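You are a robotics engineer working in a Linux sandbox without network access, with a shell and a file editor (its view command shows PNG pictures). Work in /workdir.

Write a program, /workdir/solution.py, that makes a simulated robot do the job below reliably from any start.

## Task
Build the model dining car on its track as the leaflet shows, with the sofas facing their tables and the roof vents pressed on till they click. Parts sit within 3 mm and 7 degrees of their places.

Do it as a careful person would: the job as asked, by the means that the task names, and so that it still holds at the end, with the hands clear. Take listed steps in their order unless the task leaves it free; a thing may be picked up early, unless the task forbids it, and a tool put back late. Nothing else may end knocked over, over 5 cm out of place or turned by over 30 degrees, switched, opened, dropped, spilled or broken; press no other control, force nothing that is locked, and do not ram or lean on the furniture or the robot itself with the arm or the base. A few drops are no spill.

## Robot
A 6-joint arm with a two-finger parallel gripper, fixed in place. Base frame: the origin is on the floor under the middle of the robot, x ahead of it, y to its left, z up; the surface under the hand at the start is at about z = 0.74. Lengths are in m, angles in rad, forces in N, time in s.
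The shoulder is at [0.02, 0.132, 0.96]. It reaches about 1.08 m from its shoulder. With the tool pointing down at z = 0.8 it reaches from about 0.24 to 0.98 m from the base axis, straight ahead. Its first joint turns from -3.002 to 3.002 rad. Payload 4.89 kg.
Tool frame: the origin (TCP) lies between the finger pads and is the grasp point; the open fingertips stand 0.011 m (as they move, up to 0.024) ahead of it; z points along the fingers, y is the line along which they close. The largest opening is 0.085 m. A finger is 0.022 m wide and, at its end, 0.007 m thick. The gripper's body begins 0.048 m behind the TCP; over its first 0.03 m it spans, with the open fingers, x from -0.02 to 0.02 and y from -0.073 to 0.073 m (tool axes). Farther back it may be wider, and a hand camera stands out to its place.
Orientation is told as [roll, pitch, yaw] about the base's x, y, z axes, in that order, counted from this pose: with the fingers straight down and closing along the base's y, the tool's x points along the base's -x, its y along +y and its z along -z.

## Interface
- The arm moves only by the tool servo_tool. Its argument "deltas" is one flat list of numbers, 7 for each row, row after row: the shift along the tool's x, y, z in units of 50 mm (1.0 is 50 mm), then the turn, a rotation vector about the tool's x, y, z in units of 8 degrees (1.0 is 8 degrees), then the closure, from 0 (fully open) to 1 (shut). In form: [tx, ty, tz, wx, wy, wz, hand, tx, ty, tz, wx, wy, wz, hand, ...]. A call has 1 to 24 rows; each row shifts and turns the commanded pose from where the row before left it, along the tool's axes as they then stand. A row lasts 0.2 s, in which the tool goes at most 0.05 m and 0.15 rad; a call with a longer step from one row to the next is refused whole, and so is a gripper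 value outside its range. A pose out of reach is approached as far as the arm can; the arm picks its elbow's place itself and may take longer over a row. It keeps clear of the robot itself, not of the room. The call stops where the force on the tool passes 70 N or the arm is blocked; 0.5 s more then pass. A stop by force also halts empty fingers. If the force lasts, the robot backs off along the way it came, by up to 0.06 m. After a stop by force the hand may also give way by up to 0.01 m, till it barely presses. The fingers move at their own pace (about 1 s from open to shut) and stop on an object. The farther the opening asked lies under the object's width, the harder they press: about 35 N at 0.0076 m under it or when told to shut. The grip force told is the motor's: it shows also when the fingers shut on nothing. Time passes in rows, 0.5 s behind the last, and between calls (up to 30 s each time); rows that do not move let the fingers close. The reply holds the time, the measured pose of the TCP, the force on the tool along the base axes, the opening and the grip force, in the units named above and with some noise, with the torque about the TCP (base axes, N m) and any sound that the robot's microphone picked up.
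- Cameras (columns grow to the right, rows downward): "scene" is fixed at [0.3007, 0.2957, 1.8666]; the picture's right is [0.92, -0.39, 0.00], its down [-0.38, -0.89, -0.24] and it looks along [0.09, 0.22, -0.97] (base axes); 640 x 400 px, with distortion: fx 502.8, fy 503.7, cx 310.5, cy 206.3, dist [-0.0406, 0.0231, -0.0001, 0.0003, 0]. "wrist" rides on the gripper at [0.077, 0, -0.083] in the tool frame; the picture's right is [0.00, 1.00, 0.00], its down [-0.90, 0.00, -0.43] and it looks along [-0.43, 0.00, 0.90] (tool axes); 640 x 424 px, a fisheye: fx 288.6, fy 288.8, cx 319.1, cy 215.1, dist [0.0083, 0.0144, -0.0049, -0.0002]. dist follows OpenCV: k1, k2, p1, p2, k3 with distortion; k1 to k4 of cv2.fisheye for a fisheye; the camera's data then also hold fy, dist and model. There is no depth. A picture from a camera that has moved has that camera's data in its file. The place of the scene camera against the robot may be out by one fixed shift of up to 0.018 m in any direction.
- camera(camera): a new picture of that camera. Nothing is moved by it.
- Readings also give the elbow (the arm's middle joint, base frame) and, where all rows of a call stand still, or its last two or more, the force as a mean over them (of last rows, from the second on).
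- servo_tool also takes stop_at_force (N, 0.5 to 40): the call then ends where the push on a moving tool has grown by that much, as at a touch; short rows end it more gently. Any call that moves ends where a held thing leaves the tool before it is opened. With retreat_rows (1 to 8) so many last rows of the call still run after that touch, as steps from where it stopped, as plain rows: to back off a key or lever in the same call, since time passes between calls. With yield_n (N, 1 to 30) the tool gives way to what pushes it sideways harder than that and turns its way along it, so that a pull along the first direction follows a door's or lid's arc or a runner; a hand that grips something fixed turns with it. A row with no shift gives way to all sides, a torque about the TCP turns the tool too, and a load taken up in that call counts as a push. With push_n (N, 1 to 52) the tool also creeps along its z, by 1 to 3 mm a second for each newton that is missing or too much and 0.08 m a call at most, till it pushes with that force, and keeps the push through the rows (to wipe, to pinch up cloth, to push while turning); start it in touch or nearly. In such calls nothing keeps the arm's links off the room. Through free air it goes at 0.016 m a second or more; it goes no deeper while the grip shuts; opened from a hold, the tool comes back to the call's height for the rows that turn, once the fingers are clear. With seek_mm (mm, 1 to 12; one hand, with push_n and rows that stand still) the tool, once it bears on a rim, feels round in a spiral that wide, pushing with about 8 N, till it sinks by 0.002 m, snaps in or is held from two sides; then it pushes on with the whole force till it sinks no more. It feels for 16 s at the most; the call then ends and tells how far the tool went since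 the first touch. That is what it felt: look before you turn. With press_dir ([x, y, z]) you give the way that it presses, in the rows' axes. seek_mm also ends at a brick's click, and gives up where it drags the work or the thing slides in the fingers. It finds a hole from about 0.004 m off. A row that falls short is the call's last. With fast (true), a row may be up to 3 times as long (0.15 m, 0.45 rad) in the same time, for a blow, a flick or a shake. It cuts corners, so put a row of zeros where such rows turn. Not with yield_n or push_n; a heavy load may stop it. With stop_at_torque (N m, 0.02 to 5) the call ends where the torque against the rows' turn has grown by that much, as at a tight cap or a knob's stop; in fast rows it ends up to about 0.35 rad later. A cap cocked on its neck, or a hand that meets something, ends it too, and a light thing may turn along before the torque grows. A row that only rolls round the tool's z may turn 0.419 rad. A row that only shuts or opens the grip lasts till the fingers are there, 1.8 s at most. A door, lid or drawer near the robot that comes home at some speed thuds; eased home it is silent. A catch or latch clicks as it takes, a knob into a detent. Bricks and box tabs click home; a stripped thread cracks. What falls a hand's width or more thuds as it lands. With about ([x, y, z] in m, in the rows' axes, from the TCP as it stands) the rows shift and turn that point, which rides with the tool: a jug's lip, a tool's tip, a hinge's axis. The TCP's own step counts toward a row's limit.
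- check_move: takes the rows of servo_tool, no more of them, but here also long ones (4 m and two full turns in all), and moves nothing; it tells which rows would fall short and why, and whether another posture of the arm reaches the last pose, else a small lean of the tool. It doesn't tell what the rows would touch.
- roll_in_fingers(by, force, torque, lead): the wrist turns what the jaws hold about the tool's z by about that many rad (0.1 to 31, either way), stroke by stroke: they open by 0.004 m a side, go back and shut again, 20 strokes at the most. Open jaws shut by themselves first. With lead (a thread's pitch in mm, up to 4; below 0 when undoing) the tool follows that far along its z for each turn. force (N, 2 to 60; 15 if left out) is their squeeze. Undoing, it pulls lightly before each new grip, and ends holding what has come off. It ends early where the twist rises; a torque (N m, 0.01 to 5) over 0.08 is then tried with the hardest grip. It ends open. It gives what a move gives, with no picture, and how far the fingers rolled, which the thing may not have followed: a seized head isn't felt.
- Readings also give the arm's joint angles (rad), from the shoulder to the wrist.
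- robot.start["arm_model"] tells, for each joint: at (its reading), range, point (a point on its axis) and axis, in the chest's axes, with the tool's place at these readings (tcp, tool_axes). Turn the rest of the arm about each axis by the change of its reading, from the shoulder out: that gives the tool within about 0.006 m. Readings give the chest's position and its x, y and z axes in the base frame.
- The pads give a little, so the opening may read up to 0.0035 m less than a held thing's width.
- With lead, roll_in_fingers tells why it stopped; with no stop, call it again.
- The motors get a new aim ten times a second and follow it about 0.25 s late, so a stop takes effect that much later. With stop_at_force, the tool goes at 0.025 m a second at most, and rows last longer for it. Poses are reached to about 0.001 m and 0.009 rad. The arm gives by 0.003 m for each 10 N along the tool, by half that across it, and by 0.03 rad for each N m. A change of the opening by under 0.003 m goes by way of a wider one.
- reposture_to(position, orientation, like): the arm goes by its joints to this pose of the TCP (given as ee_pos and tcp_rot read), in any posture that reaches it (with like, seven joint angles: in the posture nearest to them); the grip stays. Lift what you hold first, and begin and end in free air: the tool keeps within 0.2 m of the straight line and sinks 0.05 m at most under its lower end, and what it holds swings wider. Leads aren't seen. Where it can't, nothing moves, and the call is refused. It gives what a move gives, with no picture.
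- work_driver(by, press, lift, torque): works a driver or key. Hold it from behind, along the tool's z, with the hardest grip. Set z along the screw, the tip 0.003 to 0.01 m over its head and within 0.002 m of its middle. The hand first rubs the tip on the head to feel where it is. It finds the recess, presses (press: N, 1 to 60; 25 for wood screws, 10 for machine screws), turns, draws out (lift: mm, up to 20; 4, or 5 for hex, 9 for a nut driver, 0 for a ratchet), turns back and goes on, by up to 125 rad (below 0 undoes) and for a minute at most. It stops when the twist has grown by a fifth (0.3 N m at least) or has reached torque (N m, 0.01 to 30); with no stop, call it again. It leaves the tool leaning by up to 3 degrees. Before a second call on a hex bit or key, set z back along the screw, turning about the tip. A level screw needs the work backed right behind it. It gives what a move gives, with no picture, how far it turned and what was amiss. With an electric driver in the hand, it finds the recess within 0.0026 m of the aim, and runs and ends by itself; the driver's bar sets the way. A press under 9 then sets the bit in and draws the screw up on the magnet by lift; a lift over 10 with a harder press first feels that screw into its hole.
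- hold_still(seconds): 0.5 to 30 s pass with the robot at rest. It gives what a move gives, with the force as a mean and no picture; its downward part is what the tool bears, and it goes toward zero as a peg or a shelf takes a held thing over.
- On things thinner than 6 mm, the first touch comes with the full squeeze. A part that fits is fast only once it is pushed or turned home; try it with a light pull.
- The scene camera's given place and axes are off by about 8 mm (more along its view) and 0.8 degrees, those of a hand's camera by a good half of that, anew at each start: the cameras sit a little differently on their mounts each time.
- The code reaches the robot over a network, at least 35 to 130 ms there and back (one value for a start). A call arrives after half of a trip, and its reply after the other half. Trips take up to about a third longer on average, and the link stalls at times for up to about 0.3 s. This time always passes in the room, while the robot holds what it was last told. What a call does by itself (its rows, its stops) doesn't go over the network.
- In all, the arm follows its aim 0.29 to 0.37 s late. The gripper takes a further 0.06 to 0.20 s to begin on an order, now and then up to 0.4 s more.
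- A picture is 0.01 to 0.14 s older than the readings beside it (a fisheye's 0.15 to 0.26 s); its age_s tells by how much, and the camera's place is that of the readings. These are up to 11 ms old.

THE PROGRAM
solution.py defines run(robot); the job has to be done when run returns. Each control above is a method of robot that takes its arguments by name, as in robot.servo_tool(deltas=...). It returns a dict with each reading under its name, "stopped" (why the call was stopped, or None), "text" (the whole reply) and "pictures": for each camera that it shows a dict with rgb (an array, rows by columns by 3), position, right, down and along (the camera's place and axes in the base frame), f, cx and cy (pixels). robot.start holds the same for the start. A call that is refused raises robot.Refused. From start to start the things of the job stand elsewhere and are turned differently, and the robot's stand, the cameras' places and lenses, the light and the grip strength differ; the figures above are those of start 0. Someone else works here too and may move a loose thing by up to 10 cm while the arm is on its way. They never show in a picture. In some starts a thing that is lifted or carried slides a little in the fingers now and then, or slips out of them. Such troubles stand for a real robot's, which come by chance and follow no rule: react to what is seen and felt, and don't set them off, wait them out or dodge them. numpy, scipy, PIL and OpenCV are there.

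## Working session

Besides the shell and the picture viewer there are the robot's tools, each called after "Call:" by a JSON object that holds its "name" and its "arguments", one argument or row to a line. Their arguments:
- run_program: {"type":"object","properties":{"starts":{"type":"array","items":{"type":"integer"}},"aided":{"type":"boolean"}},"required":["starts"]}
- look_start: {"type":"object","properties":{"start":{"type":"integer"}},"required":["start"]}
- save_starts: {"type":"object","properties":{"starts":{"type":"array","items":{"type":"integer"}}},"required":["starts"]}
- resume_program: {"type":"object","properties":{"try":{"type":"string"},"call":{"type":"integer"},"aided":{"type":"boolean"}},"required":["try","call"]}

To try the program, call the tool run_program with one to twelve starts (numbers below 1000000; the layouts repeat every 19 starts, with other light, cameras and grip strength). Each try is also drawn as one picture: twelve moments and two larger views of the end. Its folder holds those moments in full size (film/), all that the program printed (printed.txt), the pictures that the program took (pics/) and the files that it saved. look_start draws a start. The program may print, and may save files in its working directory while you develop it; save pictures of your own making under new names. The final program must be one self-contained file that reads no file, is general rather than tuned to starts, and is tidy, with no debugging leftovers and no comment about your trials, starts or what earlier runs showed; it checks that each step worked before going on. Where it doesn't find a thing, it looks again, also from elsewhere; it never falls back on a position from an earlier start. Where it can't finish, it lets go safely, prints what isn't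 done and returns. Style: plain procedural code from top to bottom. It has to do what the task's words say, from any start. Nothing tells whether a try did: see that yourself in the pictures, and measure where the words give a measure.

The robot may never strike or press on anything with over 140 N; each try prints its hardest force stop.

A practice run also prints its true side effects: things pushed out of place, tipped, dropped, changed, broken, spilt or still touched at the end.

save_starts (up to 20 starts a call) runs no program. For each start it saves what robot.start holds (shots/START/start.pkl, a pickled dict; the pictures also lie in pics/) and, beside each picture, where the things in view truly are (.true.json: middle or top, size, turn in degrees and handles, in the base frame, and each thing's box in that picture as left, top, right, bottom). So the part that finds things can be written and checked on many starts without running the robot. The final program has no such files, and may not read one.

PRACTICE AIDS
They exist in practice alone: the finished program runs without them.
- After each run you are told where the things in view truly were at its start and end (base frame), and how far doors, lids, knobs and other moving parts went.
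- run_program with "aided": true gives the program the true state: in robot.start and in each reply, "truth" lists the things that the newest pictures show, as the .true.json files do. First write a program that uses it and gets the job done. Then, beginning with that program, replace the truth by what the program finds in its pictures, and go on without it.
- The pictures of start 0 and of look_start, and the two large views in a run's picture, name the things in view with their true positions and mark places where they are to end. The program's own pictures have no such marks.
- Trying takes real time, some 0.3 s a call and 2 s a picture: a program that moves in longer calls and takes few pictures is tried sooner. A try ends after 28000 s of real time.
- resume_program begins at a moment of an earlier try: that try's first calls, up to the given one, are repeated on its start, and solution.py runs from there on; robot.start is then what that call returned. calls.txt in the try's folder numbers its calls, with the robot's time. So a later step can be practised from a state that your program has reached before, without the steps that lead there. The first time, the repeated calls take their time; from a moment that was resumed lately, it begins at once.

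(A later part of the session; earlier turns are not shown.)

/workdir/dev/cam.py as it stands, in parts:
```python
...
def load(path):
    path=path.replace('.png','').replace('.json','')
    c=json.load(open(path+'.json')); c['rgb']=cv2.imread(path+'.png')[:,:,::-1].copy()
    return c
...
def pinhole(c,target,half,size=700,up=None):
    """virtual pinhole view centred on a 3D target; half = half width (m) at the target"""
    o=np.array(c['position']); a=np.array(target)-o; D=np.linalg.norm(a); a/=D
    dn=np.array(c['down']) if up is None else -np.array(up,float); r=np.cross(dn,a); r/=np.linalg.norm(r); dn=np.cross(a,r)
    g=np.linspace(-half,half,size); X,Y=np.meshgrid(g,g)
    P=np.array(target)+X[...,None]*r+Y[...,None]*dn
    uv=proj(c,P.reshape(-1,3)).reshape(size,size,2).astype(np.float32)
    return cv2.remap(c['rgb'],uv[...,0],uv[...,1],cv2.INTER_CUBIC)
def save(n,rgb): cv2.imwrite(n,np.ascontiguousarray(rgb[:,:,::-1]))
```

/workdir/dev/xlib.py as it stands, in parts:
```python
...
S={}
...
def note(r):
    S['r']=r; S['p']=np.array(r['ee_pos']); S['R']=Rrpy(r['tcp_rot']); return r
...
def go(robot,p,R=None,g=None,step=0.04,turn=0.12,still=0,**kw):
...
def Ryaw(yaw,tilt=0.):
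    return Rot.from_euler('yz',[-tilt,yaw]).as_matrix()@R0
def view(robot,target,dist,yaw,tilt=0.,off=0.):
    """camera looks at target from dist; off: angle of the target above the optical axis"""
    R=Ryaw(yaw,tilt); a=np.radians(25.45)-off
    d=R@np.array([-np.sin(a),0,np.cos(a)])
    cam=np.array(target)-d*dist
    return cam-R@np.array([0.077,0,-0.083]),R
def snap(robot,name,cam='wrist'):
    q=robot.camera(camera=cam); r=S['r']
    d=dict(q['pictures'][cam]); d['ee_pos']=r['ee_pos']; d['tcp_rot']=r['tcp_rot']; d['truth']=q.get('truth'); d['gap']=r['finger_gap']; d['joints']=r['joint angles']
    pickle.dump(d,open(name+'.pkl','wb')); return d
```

View /tmp/a.png

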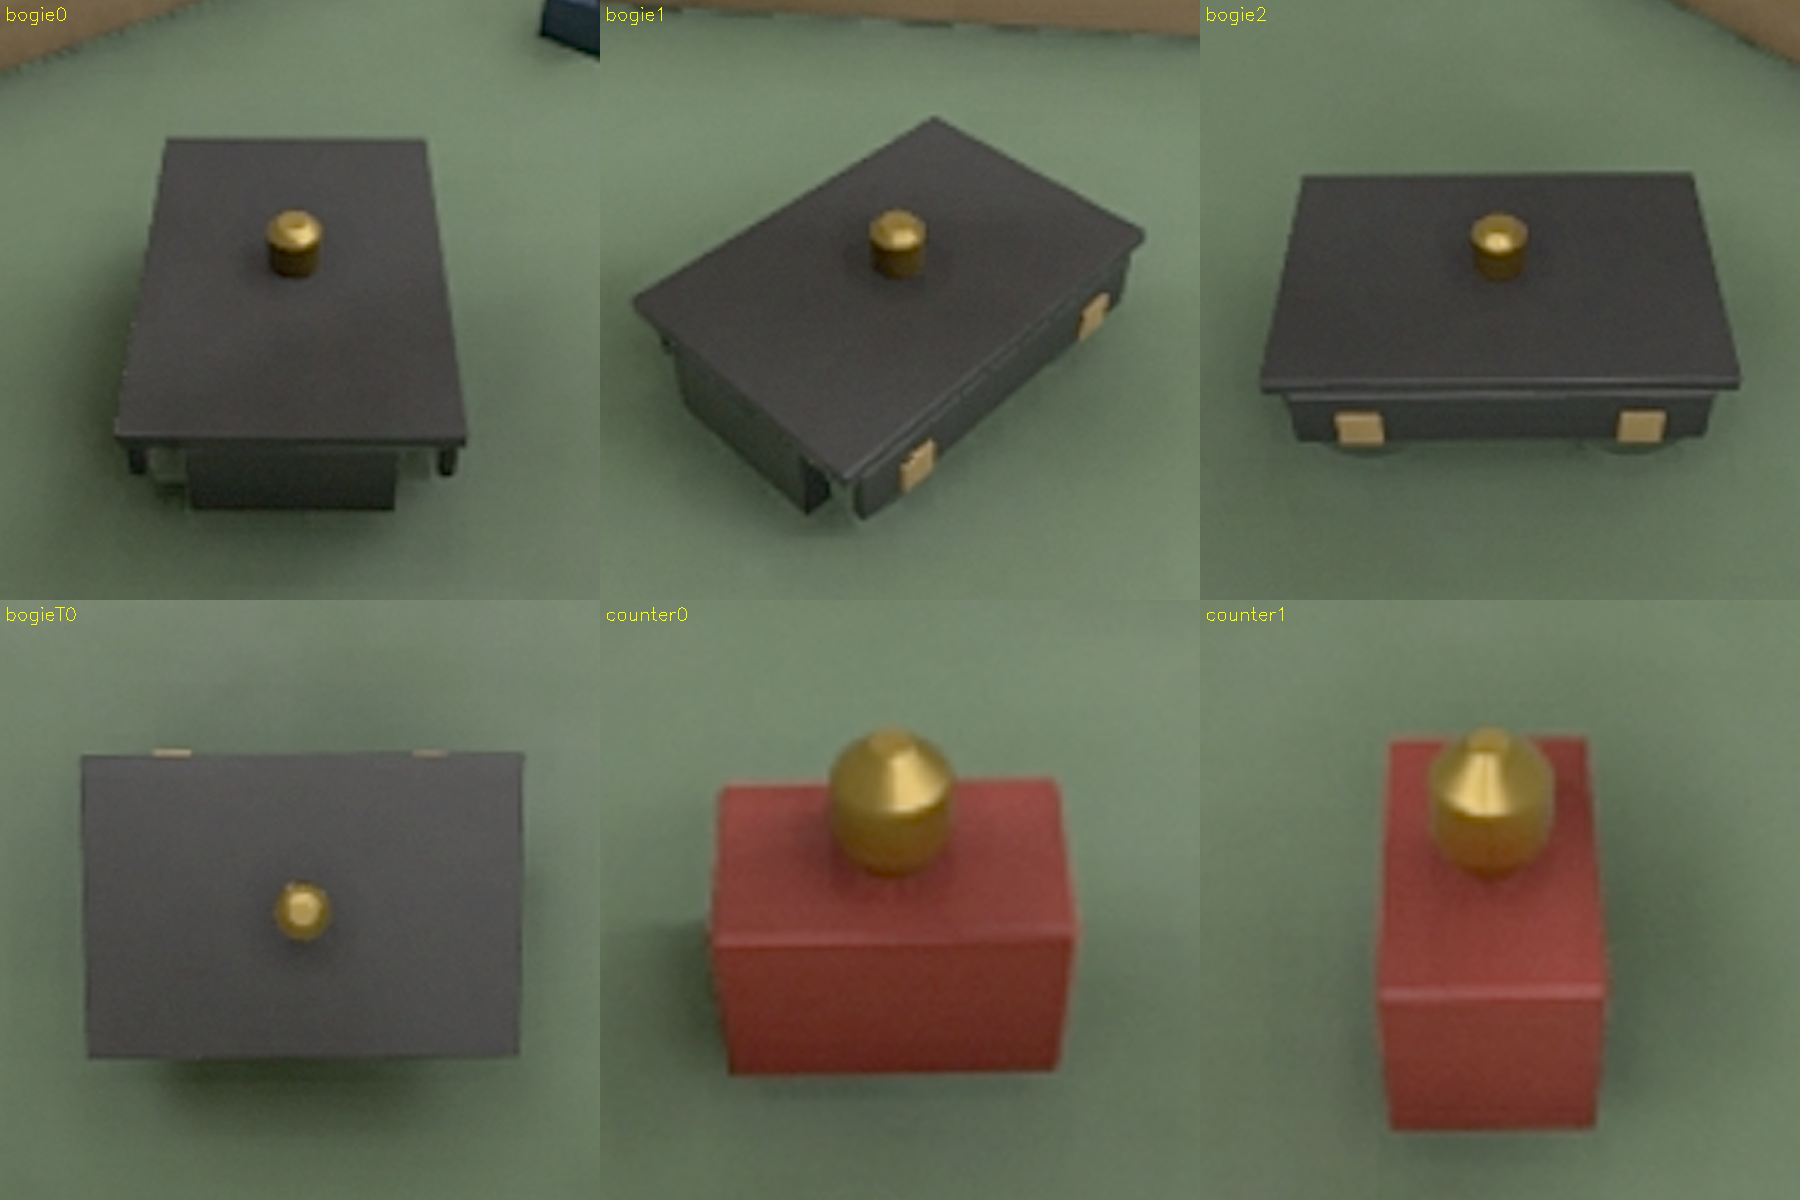

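View /tmp/b.png

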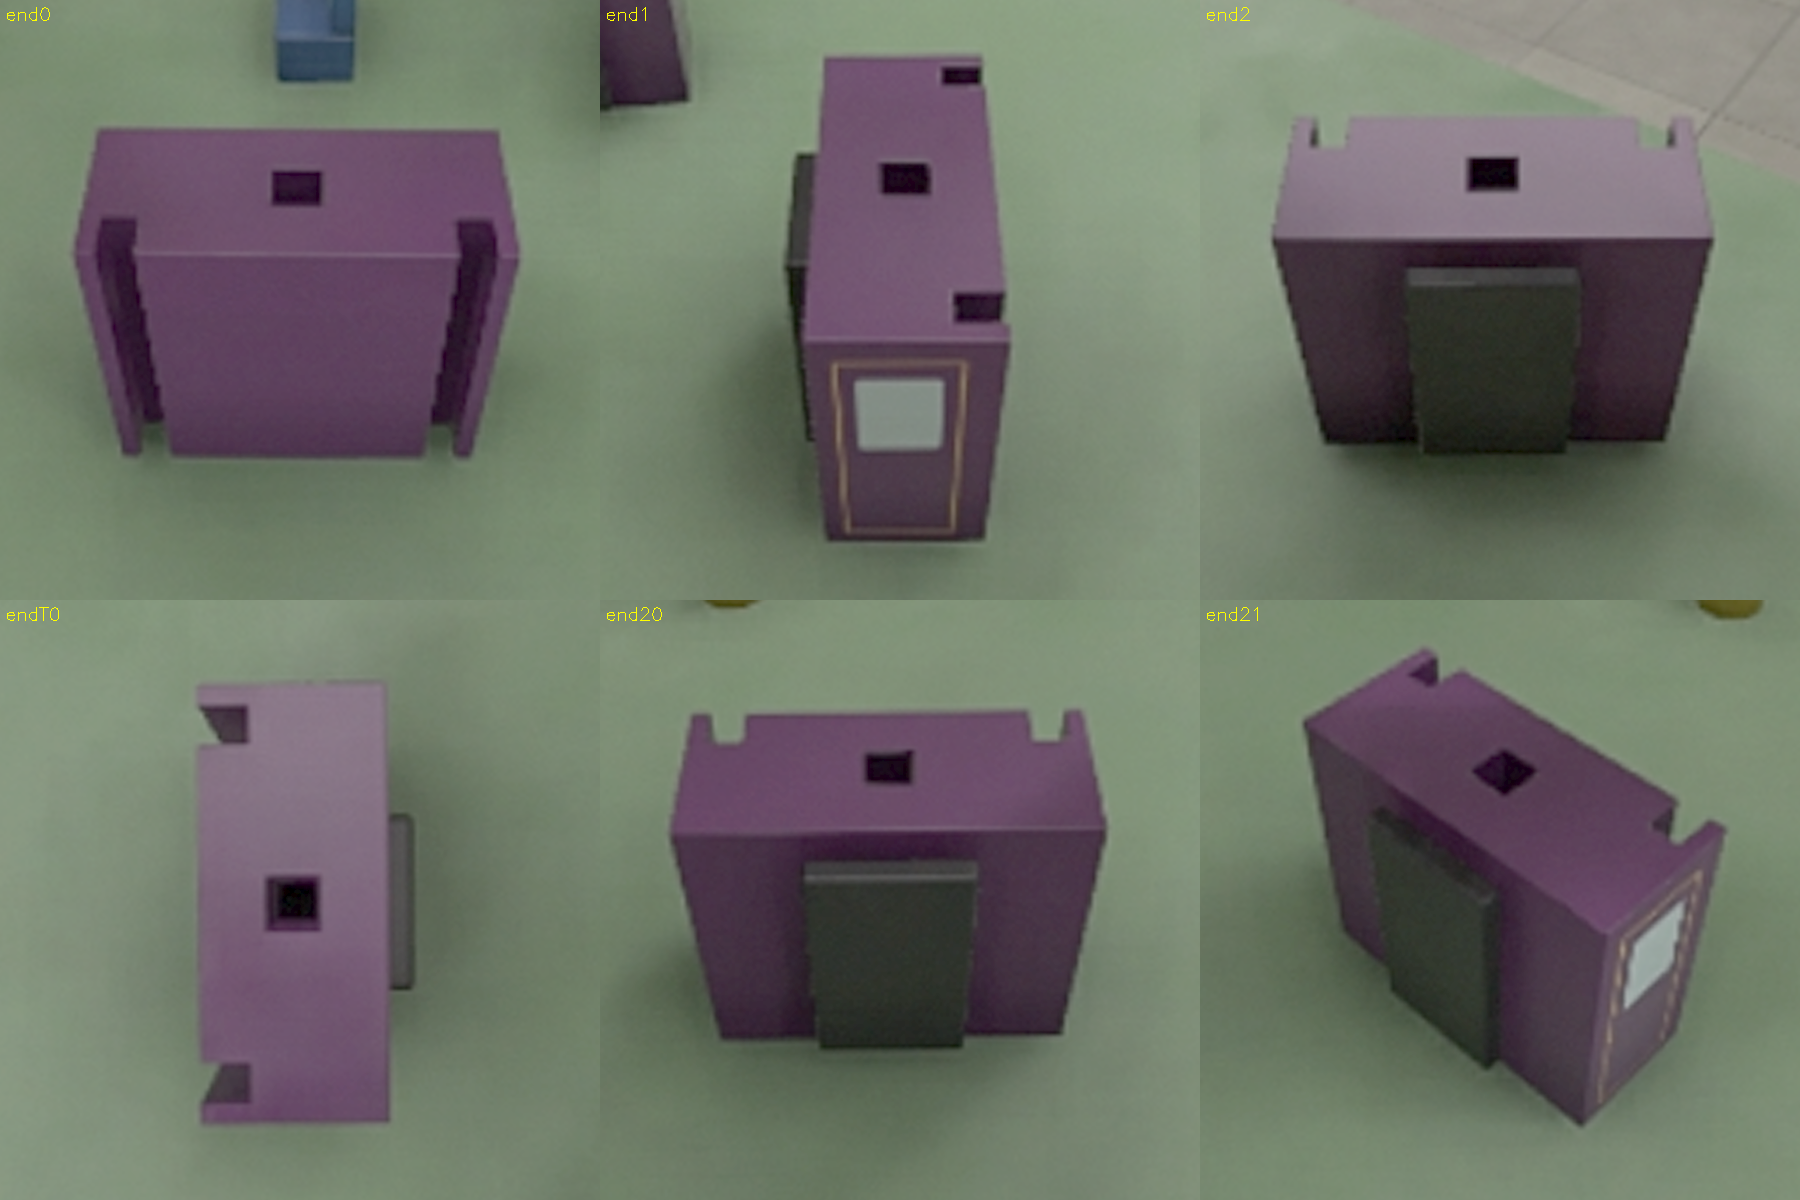

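View /tmp/c.png

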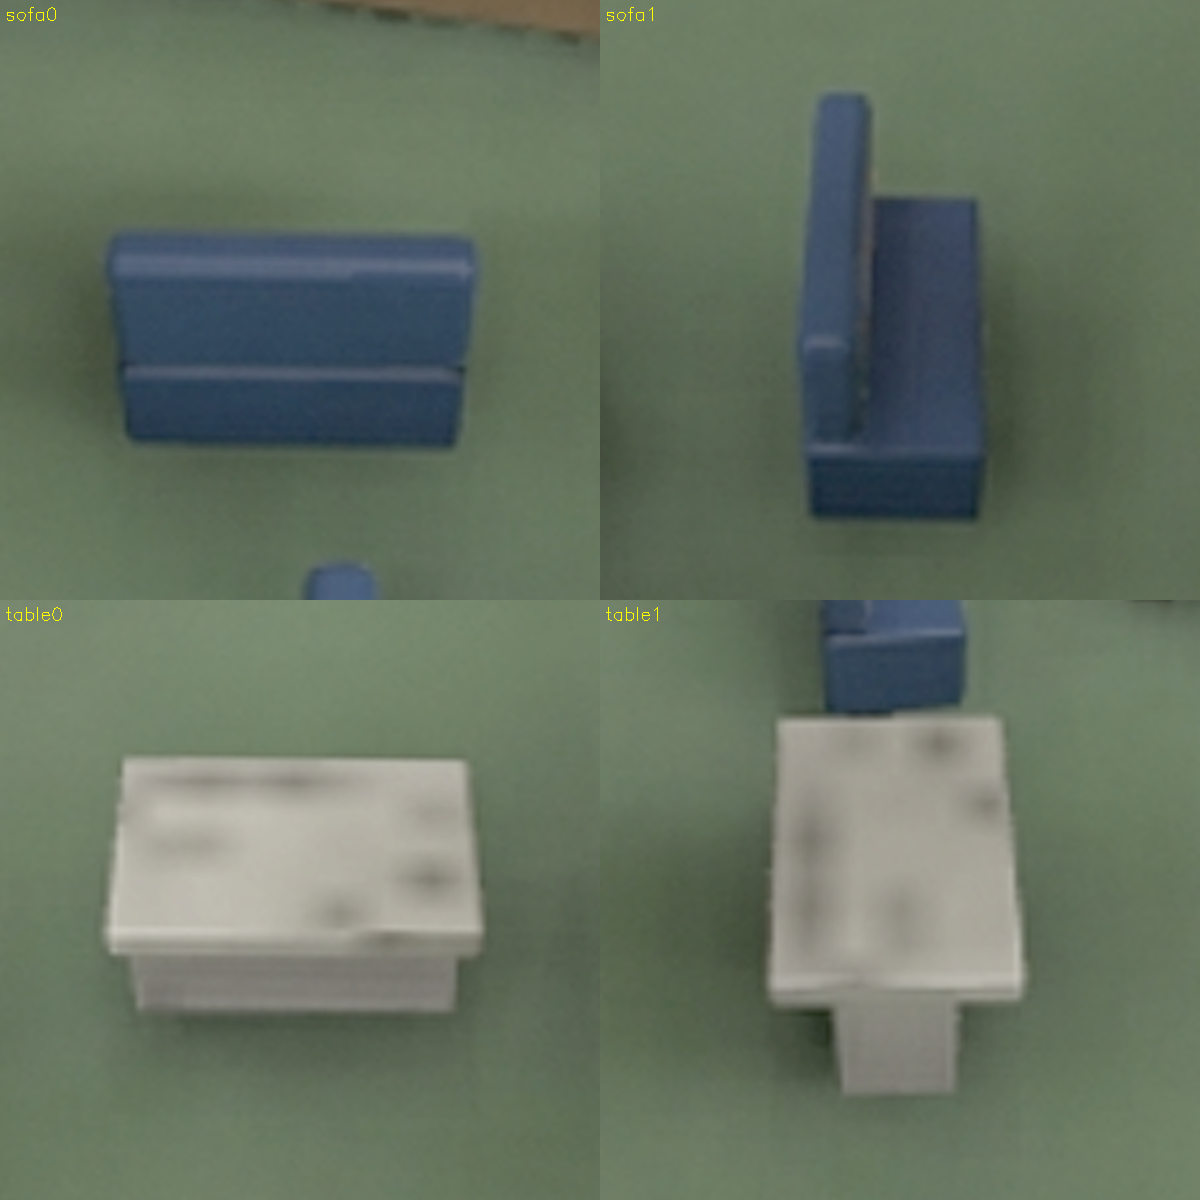

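```bash
cd /workdir/dev; cat > x1.py <<'EOF'
def run(robot):
    note(robot.start)
    def orbit(name,t,dist,yaws,tilt,off=5):
        for j,y in enumerate(yaws):
            p,R=view(robot,t,dist,np.radians(y),np.radians(tilt),np.radians(off))
            go(robot,[*S['p'][:2],0.93]); go(robot,[*p[:2],0.93],R); r=go(robot,p,R,still=1)
            print(name,j,p,S['p']-p,r['clock'])
            snap(robot,f'{name}{j}')
    def ax(c,yaw,s,z): return [c[0]+s*np.cos(np.radians(yaw)),c[1]+s*np.sin(np.radians(yaw)),z]
    F=(0.405,0.365)
    orbit('floorA',ax(F,146,0.12,0.77),0.19,[56,146],0)
    orbit('floorAs',ax(F,146,0.12,0.78),0.19,[56],25)
    orbit('floorM',ax(F,146,0.0,0.75),0.14,[56],0)
    orbit('floorMs',ax(F,146,0.04,0.75),0.14,[56],25)
    orbit('floorB',ax(F,146,-0.12,0.77),0.19,[56,-34],0)
    orbit('floorBt',ax(F,146,-0.12,0.77),0.19,[56],-20)
    orbit('floorW',ax(F,146,0,0.77),0.3,[56],-10)
    orbit('trackA',[0.3842,0.5506,0.76],0.16,[45,135],0)
    orbit('trackAs',[0.3842,0.5506,0.76],0.16,[45,135],20)
    orbit('trackAt',[0.3842,0.5506,0.76],0.16,[45],-20)
    orbit('trackM',[0.465,0.47,0.76],0.25,[45],10)
    orbit('trackB',[0.5458,0.3907,0.76],0.16,[45,-45],0)
    orbit('roofB',ax((0.559,0.544),-44,0.135,0.75),0.14,[46,-44],0)
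    orbit('roofBs',ax((0.559,0.544),-44,0.135,0.75),0.14,[136],25)
    orbit('vent',[0.8225,0.2388,0.748],0.135,[0],0)
    orbit('vents',[0.8225,0.2388,0.748],0.135,[0],25)
    orbit('wallM',[0.304,0.757,0.771],0.22,[45],20)
    orbit('wallB',ax((0.304,0.757),-45,0.12,0.771),0.15,[45,135],15)
    orbit('wallBt',ax((0.32,0.775),-45,0.12,0.771),0.17,[135],-15)
    go(robot,[*S['p'][:2],1.0])
EOF
cat xlib.py x1.py > ../solution.py
```

```text
(no output)
```

Call:
{"name": "run_program", "arguments": {
  "starts": [0],
  "aided": true
}}

```text
start 0: the program ran to its end; ended at 157 s after 106 calls; force stops 0; side effects: none; picture: runs/005_start0/film.png
truly, at the start (base frame, m): bogie middle [0.188, 0.695, 0.755], turned 7.0 degrees; bogie middle [0.856, 0.302, 0.755], turned -71.0 degrees; carriage floor middle [0.405, 0.365, 0.781], turned 146.0 degrees; model sofa middle [0.309, 0.634, 0.754], turned -124.0 degrees; model sofa middle [0.286, 0.58, 0.754], turned 147.0 degrees; model sofa middle [0.622, 0.254, 0.754], turned -11.0 degrees; model sofa middle [0.657, 0.317, 0.754], turned 159.0 degrees; model table middle [0.378, 0.847, 0.75], turned -158.0 degrees; model table middle [0.251, 0.534, 0.75], turned 142.0 degrees; model counter middle [0.065, 0.66, 0.759], turned 31.0 degrees; carriage end middle [0.598, 0.154, 0.765], turned 78.0 degrees; carriage end middle [0.7, 0.21, 0.765], turned 175.0 degrees; window wall middle [0.304, 0.757, 0.771], turned -45.0 degrees; window wall middle [0.339, 0.792, 0.771], turned -45.0 degrees; carriage roof middle [0.559, 0.544, 0.748], turned -44.0 degrees; roof vent middle [0.673, 0.536, 0.747], turned -158.0 degrees
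truly, at the end (base frame, m): bogie middle [0.188, 0.695, 0.755], turned 7.0 degrees; bogie middle [0.856, 0.302, 0.755], turned -71.0 degrees; carriage floor middle [0.405, 0.365, 0.781], turned 146.0 degrees; model sofa middle [0.309, 0.634, 0.754], turned -124.0 degrees; model sofa middle [0.286, 0.58, 0.754], turned 147.0 degrees; model sofa middle [0.622, 0.254, 0.754], turned -11.0 degrees; model sofa middle [0.657, 0.317, 0.754], turned 159.0 degrees; model table middle [0.378, 0.847, 0.75], turned -158.0 degrees; model table middle [0.251, 0.534, 0.75], turned 142.0 degrees; model counter middle [0.065, 0.66, 0.759], turned 31.0 degrees; carriage end middle [0.598, 0.154, 0.765], turned 78.0 degrees; carriage end middle [0.7, 0.21, 0.765], turned 175.0 degrees; window wall middle [0.304, 0.757, 0.771], turned -45.0 degrees; window wall middle [0.339, 0.792, 0.771], turned -45.0 degrees; carriage roof middle [0.559, 0.544, 0.748], turned -44.0 degrees; roof vent middle [0.673, 0.536, 0.747], turned -158.0 degrees
floorA 0 [0.3115 0.4409 0.865 ] [0.0001 0.0006 0.0005] 5.2
floorA 1 [0.2967 0.438  0.865 ] [-0.      0.0009 -0.    ] 11.4
floorAs 0 [0.2884 0.4068 0.8706] [-0.0018  0.0018 -0.    ] 17.8
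floorM 0 [0.4207 0.3883 0.7982] [0.0018 0.0008 0.0018] 22.4
floorMs 0 [0.3747 0.3916 0.8055] [-0.0004 -0.0008  0.0014] 27.4
floorB 0 [0.5104 0.3067 0.865 ] [-0.0006  0.0017 -0.0001] 32.1
floorB 1 [0.5133 0.292  0.865 ] [ 0.0005 -0.0016 -0.0007] 38.3
floorBt 0 [0.5282 0.3331 0.8557] [0.001  0.0015 0.0009] 44.5
floorW 0 [0.4089 0.3708 0.9699] [-0.001  -0.0023  0.0008] 48.7
trackA 0 [0.3991 0.5655 0.8269] [-0.0013  0.0006 -0.0003] 55.0
trackA 1 [0.3693 0.5655 0.8269] [-0.0013 -0.0012 -0.0016] 61.6
trackAs 0 [0.382  0.5484 0.8301] [ 0.0003 -0.0002  0.0004] 68.2
trackAs 1 [0.3864 0.5484 0.8301] [-0.0022 -0.0018 -0.0001] 74.8
trackAt 0 [0.4144 0.5808 0.8157] [ 0.0018 -0.0006 -0.0004] 81.6
trackM 0 [0.4392 0.4442 0.9071] [ 0.0003 -0.0001 -0.0006] 86.0
trackB 0 [0.5607 0.4056 0.8269] [-0.0013  0.001   0.001 ] 90.2
trackB 1 [0.5607 0.3758 0.8269] [ 0.0004 -0.0001  0.0009] 96.8
roofB 0 [0.6756 0.4704 0.7982] [-0.0005  0.0008 -0.0006] 103.5
roofB 1 [0.6763 0.4307 0.7982] [ 0.0013 -0.0002 -0.0012] 110.5
roofBs 0 [0.6524 0.4538 0.8055] [ 0.0109 -0.0128  0.1214] 118.5
vent 0 [0.8523 0.2388 0.7915] [ 0.0007  0.0015 -0.0004] 126.7
vents 0 [0.8312 0.2388 0.8   ] [-0.0008  0.0007  0.0023] 131.6
wallM 0 [0.2743 0.7273 0.8868] [0.0016 0.0005 0.0011] 139.2
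wallB 0 [0.3951 0.6784 0.833 ] [0.0011 0.0005 0.0015] 143.5
wallB 1 [0.3826 0.6784 0.833 ] [-0.0004 -0.0005 -0.0001] 150.1
wallBt 0 [0.3789 0.7161 0.8401] [-0.0001  0.0006 -0.0004] 154.8
```

```bash
cd /workdir/dev; cat > v2.py <<'EOF'
from cam import *
def ax(c,yaw,s,z): return [c[0]+s*np.cos(np.radians(yaw)),c[1]+s*np.sin(np.radians(yaw)),z]
F=(0.405,0.365)
def tile(n,t,h,size=600,g=0.7,top=False):
    c=pickle.load(open(f'../runs/005_start0/{n}.pkl','rb'))
    im=pinhole(c,t,h,size,up=[0,0,1] if not top else None)
    im=(255*(im/255.)**g).astype(np.uint8)
    cv2.putText(im,n,(5,20),0,0.6,(255,255,0),1); return im
def grid(n,a): save(n,np.vstack([np.hstack(a[i:i+3]) for i in range(0,len(a),3)]))
grid('/tmp/a.png',[tile('floorA0',ax(F,146,0.12,0.78),.055),tile('floorA1',ax(F,146,0.12,0.78),.055),tile('floorAs0',ax(F,146,0.12,0.78),.055),tile('floorM0',ax(F,146,0.02,0.75),.05),tile('floorMs0',ax(F,146,0.05,0.75),.05),tile('floorBt0',ax(F,146,-0.12,0.77),.05,top=True)])
A=[0.3842,0.5506,0.76]
grid('/tmp/b.png',[tile('trackA0',A,.055),tile('trackA1',A,.055),tile('trackAs0',A,.055),tile('trackAs1',A,.055),tile('trackAt0',A,.055,top=True),tile('trackM0',[0.465,0.47,0.76],.1)])
B=ax((0.559,0.544),-44,0.135,0.75); V=[0.8225,0.2388,0.748]; W=ax((0.304,0.757),-45,0.12,0.771)
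grid('/tmp/c.png',[tile('roofB0',B,.045),tile('roofB1',B,.045),tile('vent0',V,.02),tile('vents0',V,.02),tile('wallM0',[0.304,0.757,0.771],.15),tile('wallB0',W,.05),tile('wallB1',W,.05),tile('wallBt0',ax((0.32,0.775),-45,0.12,0.771),.06),tile('roofBs0',B,.05)])
EOF
python3 v2.py
```

```text
(no output)
```

View /tmp/a.png

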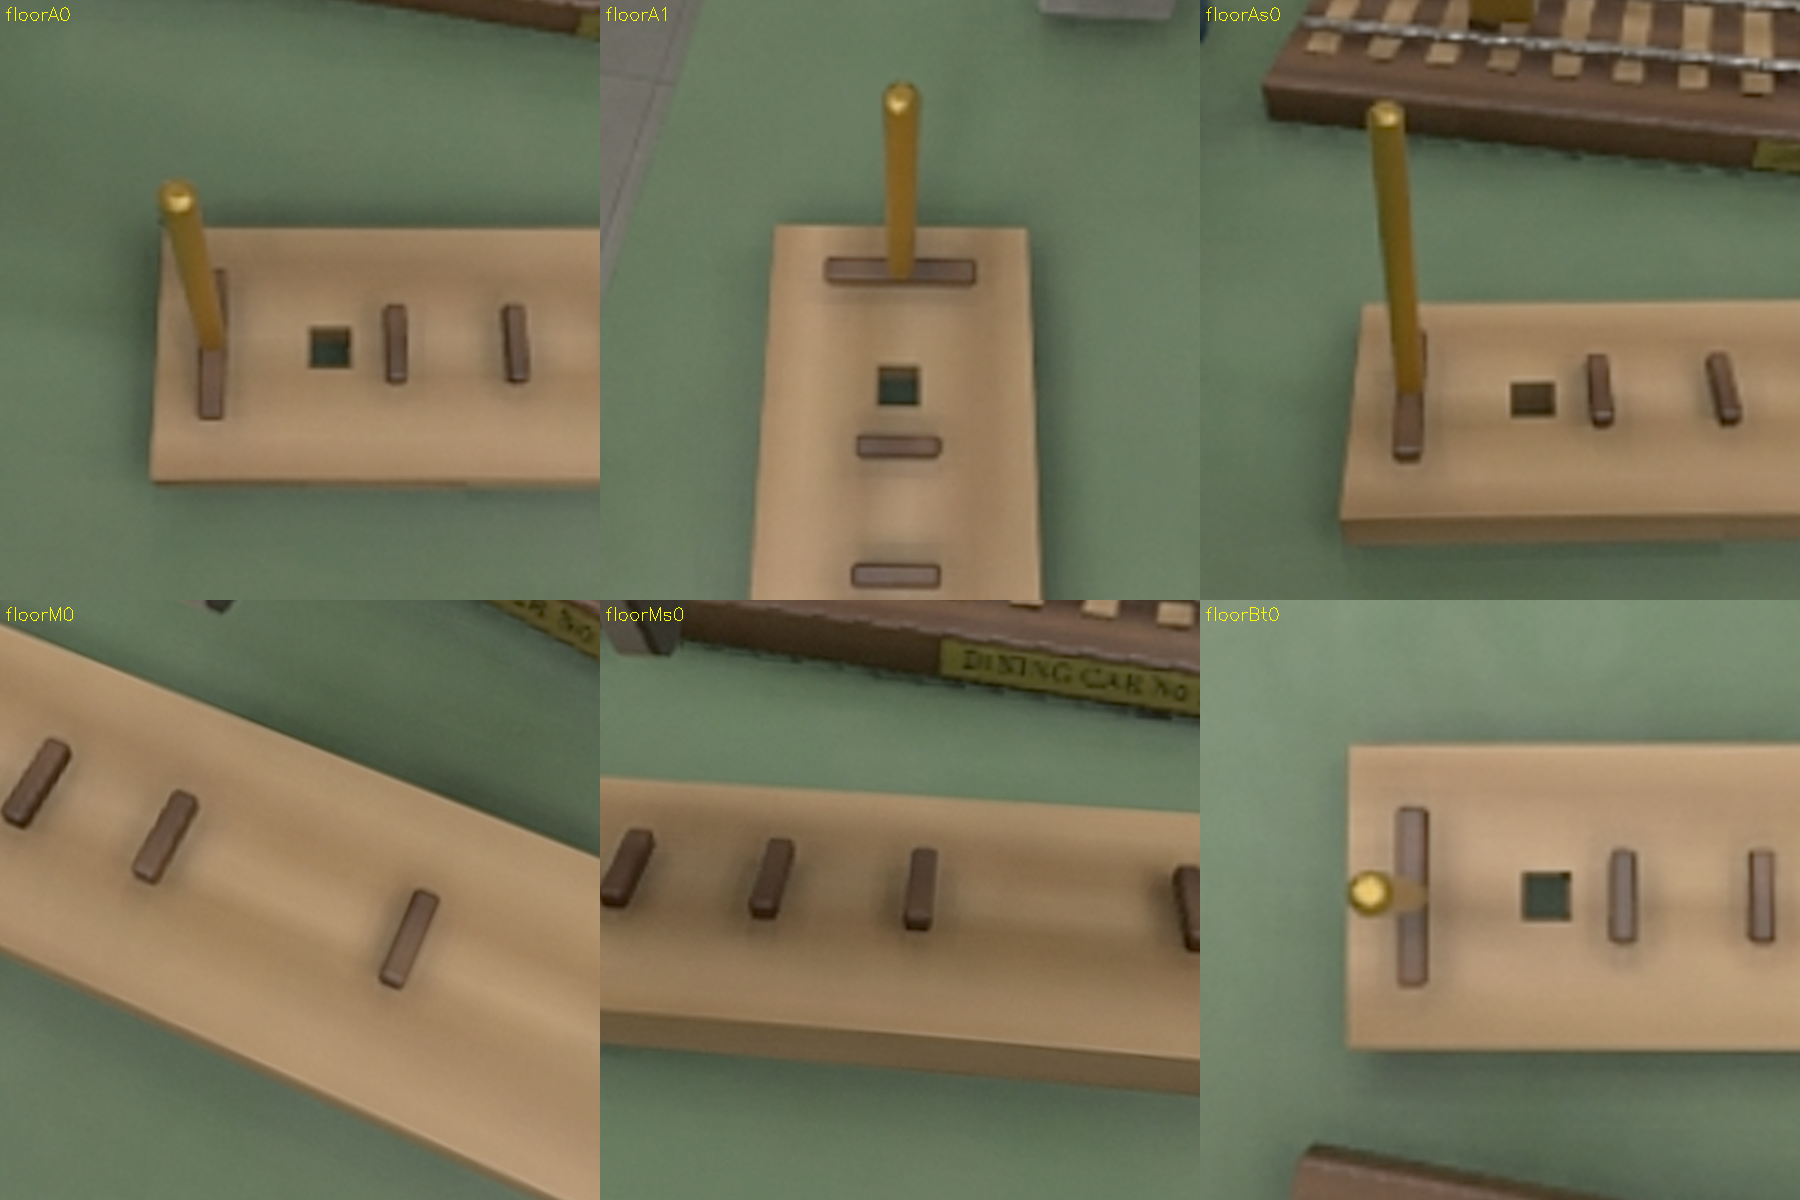

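View /tmp/b.png

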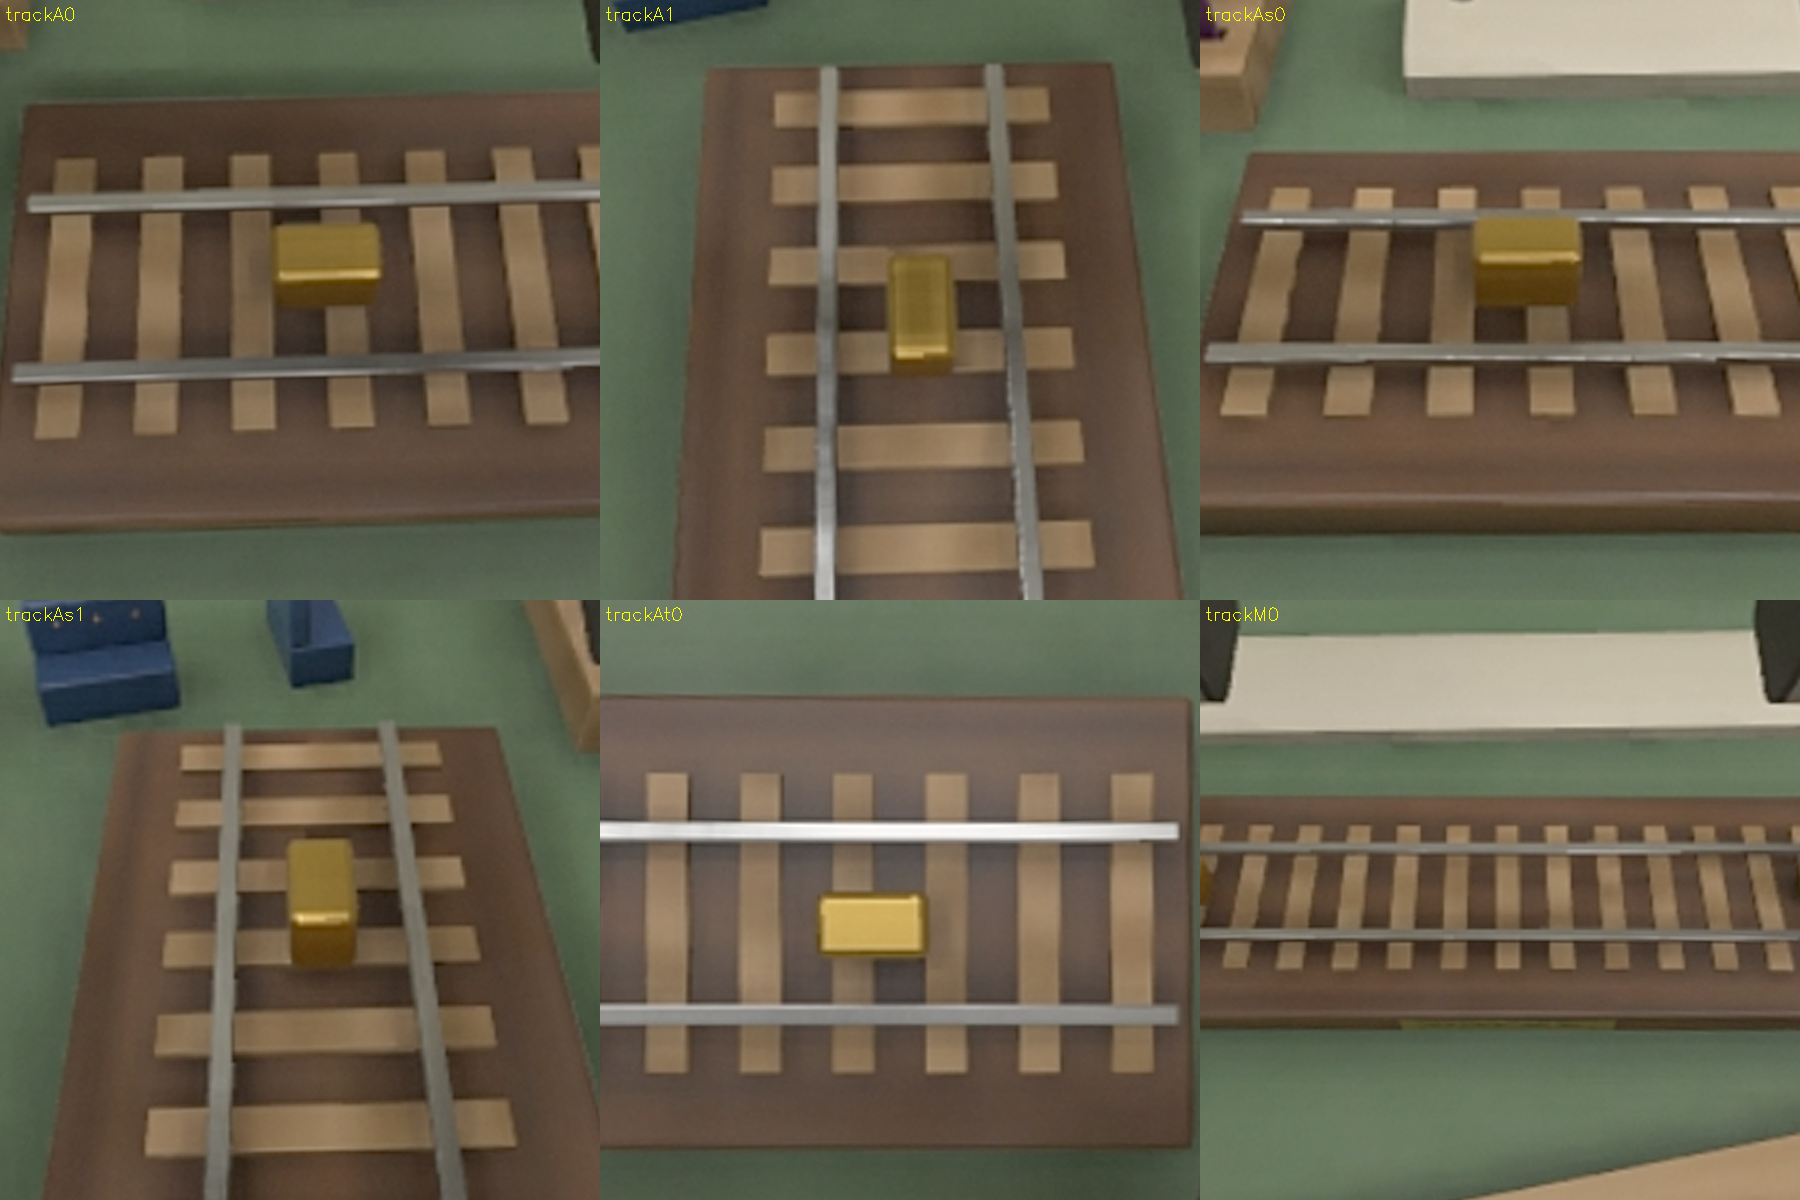

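View /tmp/c.png

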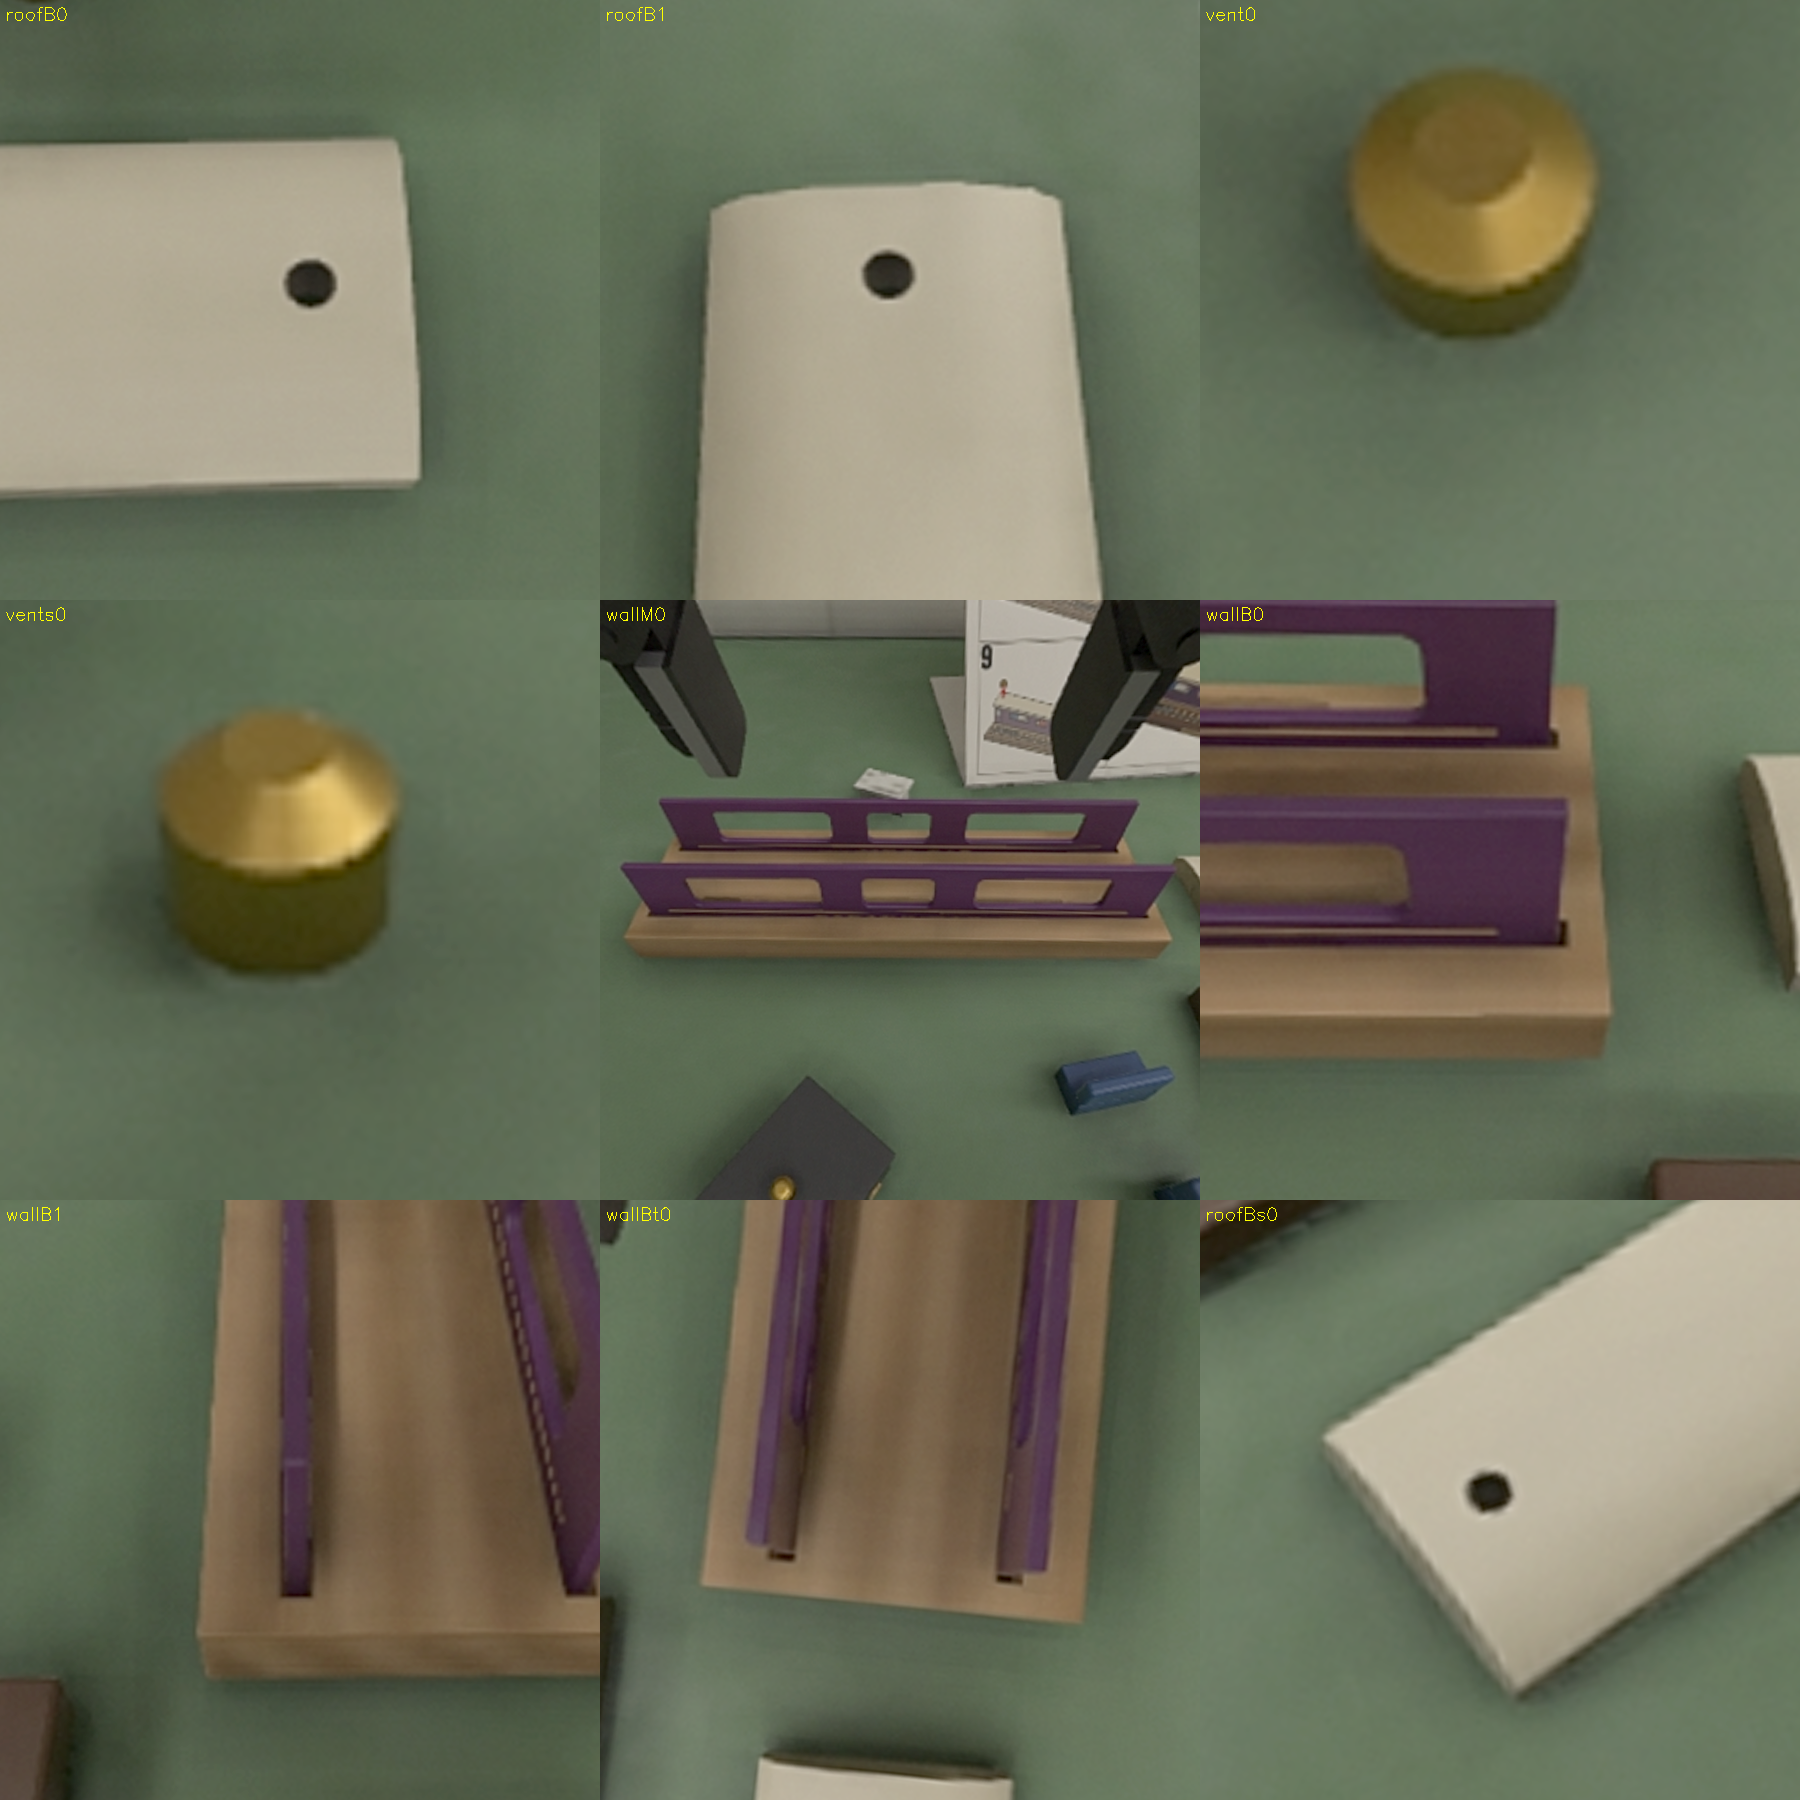

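```bash
cd /workdir/dev; cat > x1.py <<'EOF'
def run(robot):
    note(robot.start)
    R=Ryaw(0.8); P=np.array([0.46,0.47,0.92])
    def show(t,P=P):
        r=S['r']; print(t.ljust(14),np.round((S['p']-P)*1000,1),np.round(Rot.from_matrix(S['R']@R.T).as_rotvec()*1000,0),r['joint angles'],r['wrist_force'],r.get('mean force'),r['clock'])
    def raw(d,n=1,w=(0,0,0)):
        t=S['R'].T@np.array(d)/1000/0.05/n; ww=S['R'].T@np.array(w)/1000/np.radians(8)/n
        note(robot.servo_tool(deltas=[float(x) for x in [*t,*ww,0]*n]))
    go(robot,P,R); show('go')
    for i in range(3): note(robot.hold_still(seconds=0.5)); show('hold')
    for i in range(4): raw([0,0,0]); show('zero')
    for i in range(6): go(robot,P,R); show('corr')
    for i in range(8): raw([0.2,0,0]); show('+0.2x')
    for i in range(8): raw([-0.2,0,0]); show('-0.2x')
    for i in range(5): raw([0,1,0]); show('+1y')
    for i in range(5): raw([0,-1,0]); show('-1y')
    for i in range(8): raw([0,0,-3]); show('-3z')
    for i in range(3): raw([0,0,10],5); show('+10z')
    for i in range(3): raw([0,0,-10],5); show('-10z')
    for i in range(4): raw([0,0,0],1,(0,0,2)); show('+2yaw')
    for i in range(4): raw([0,0,0],1,(2,0,0)); show('+2roll')
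    for k in range(4):
        go(robot,P+[0.1*np.cos(k*1.7),0.1*np.sin(k*1.7),0.05],Ryaw(0.3*k))
        for i in range(4): go(robot,P,R); show('corr%d'%i)
EOF
cat xlib.py x1.py > ../solution.py
```

```text
(no output)
```

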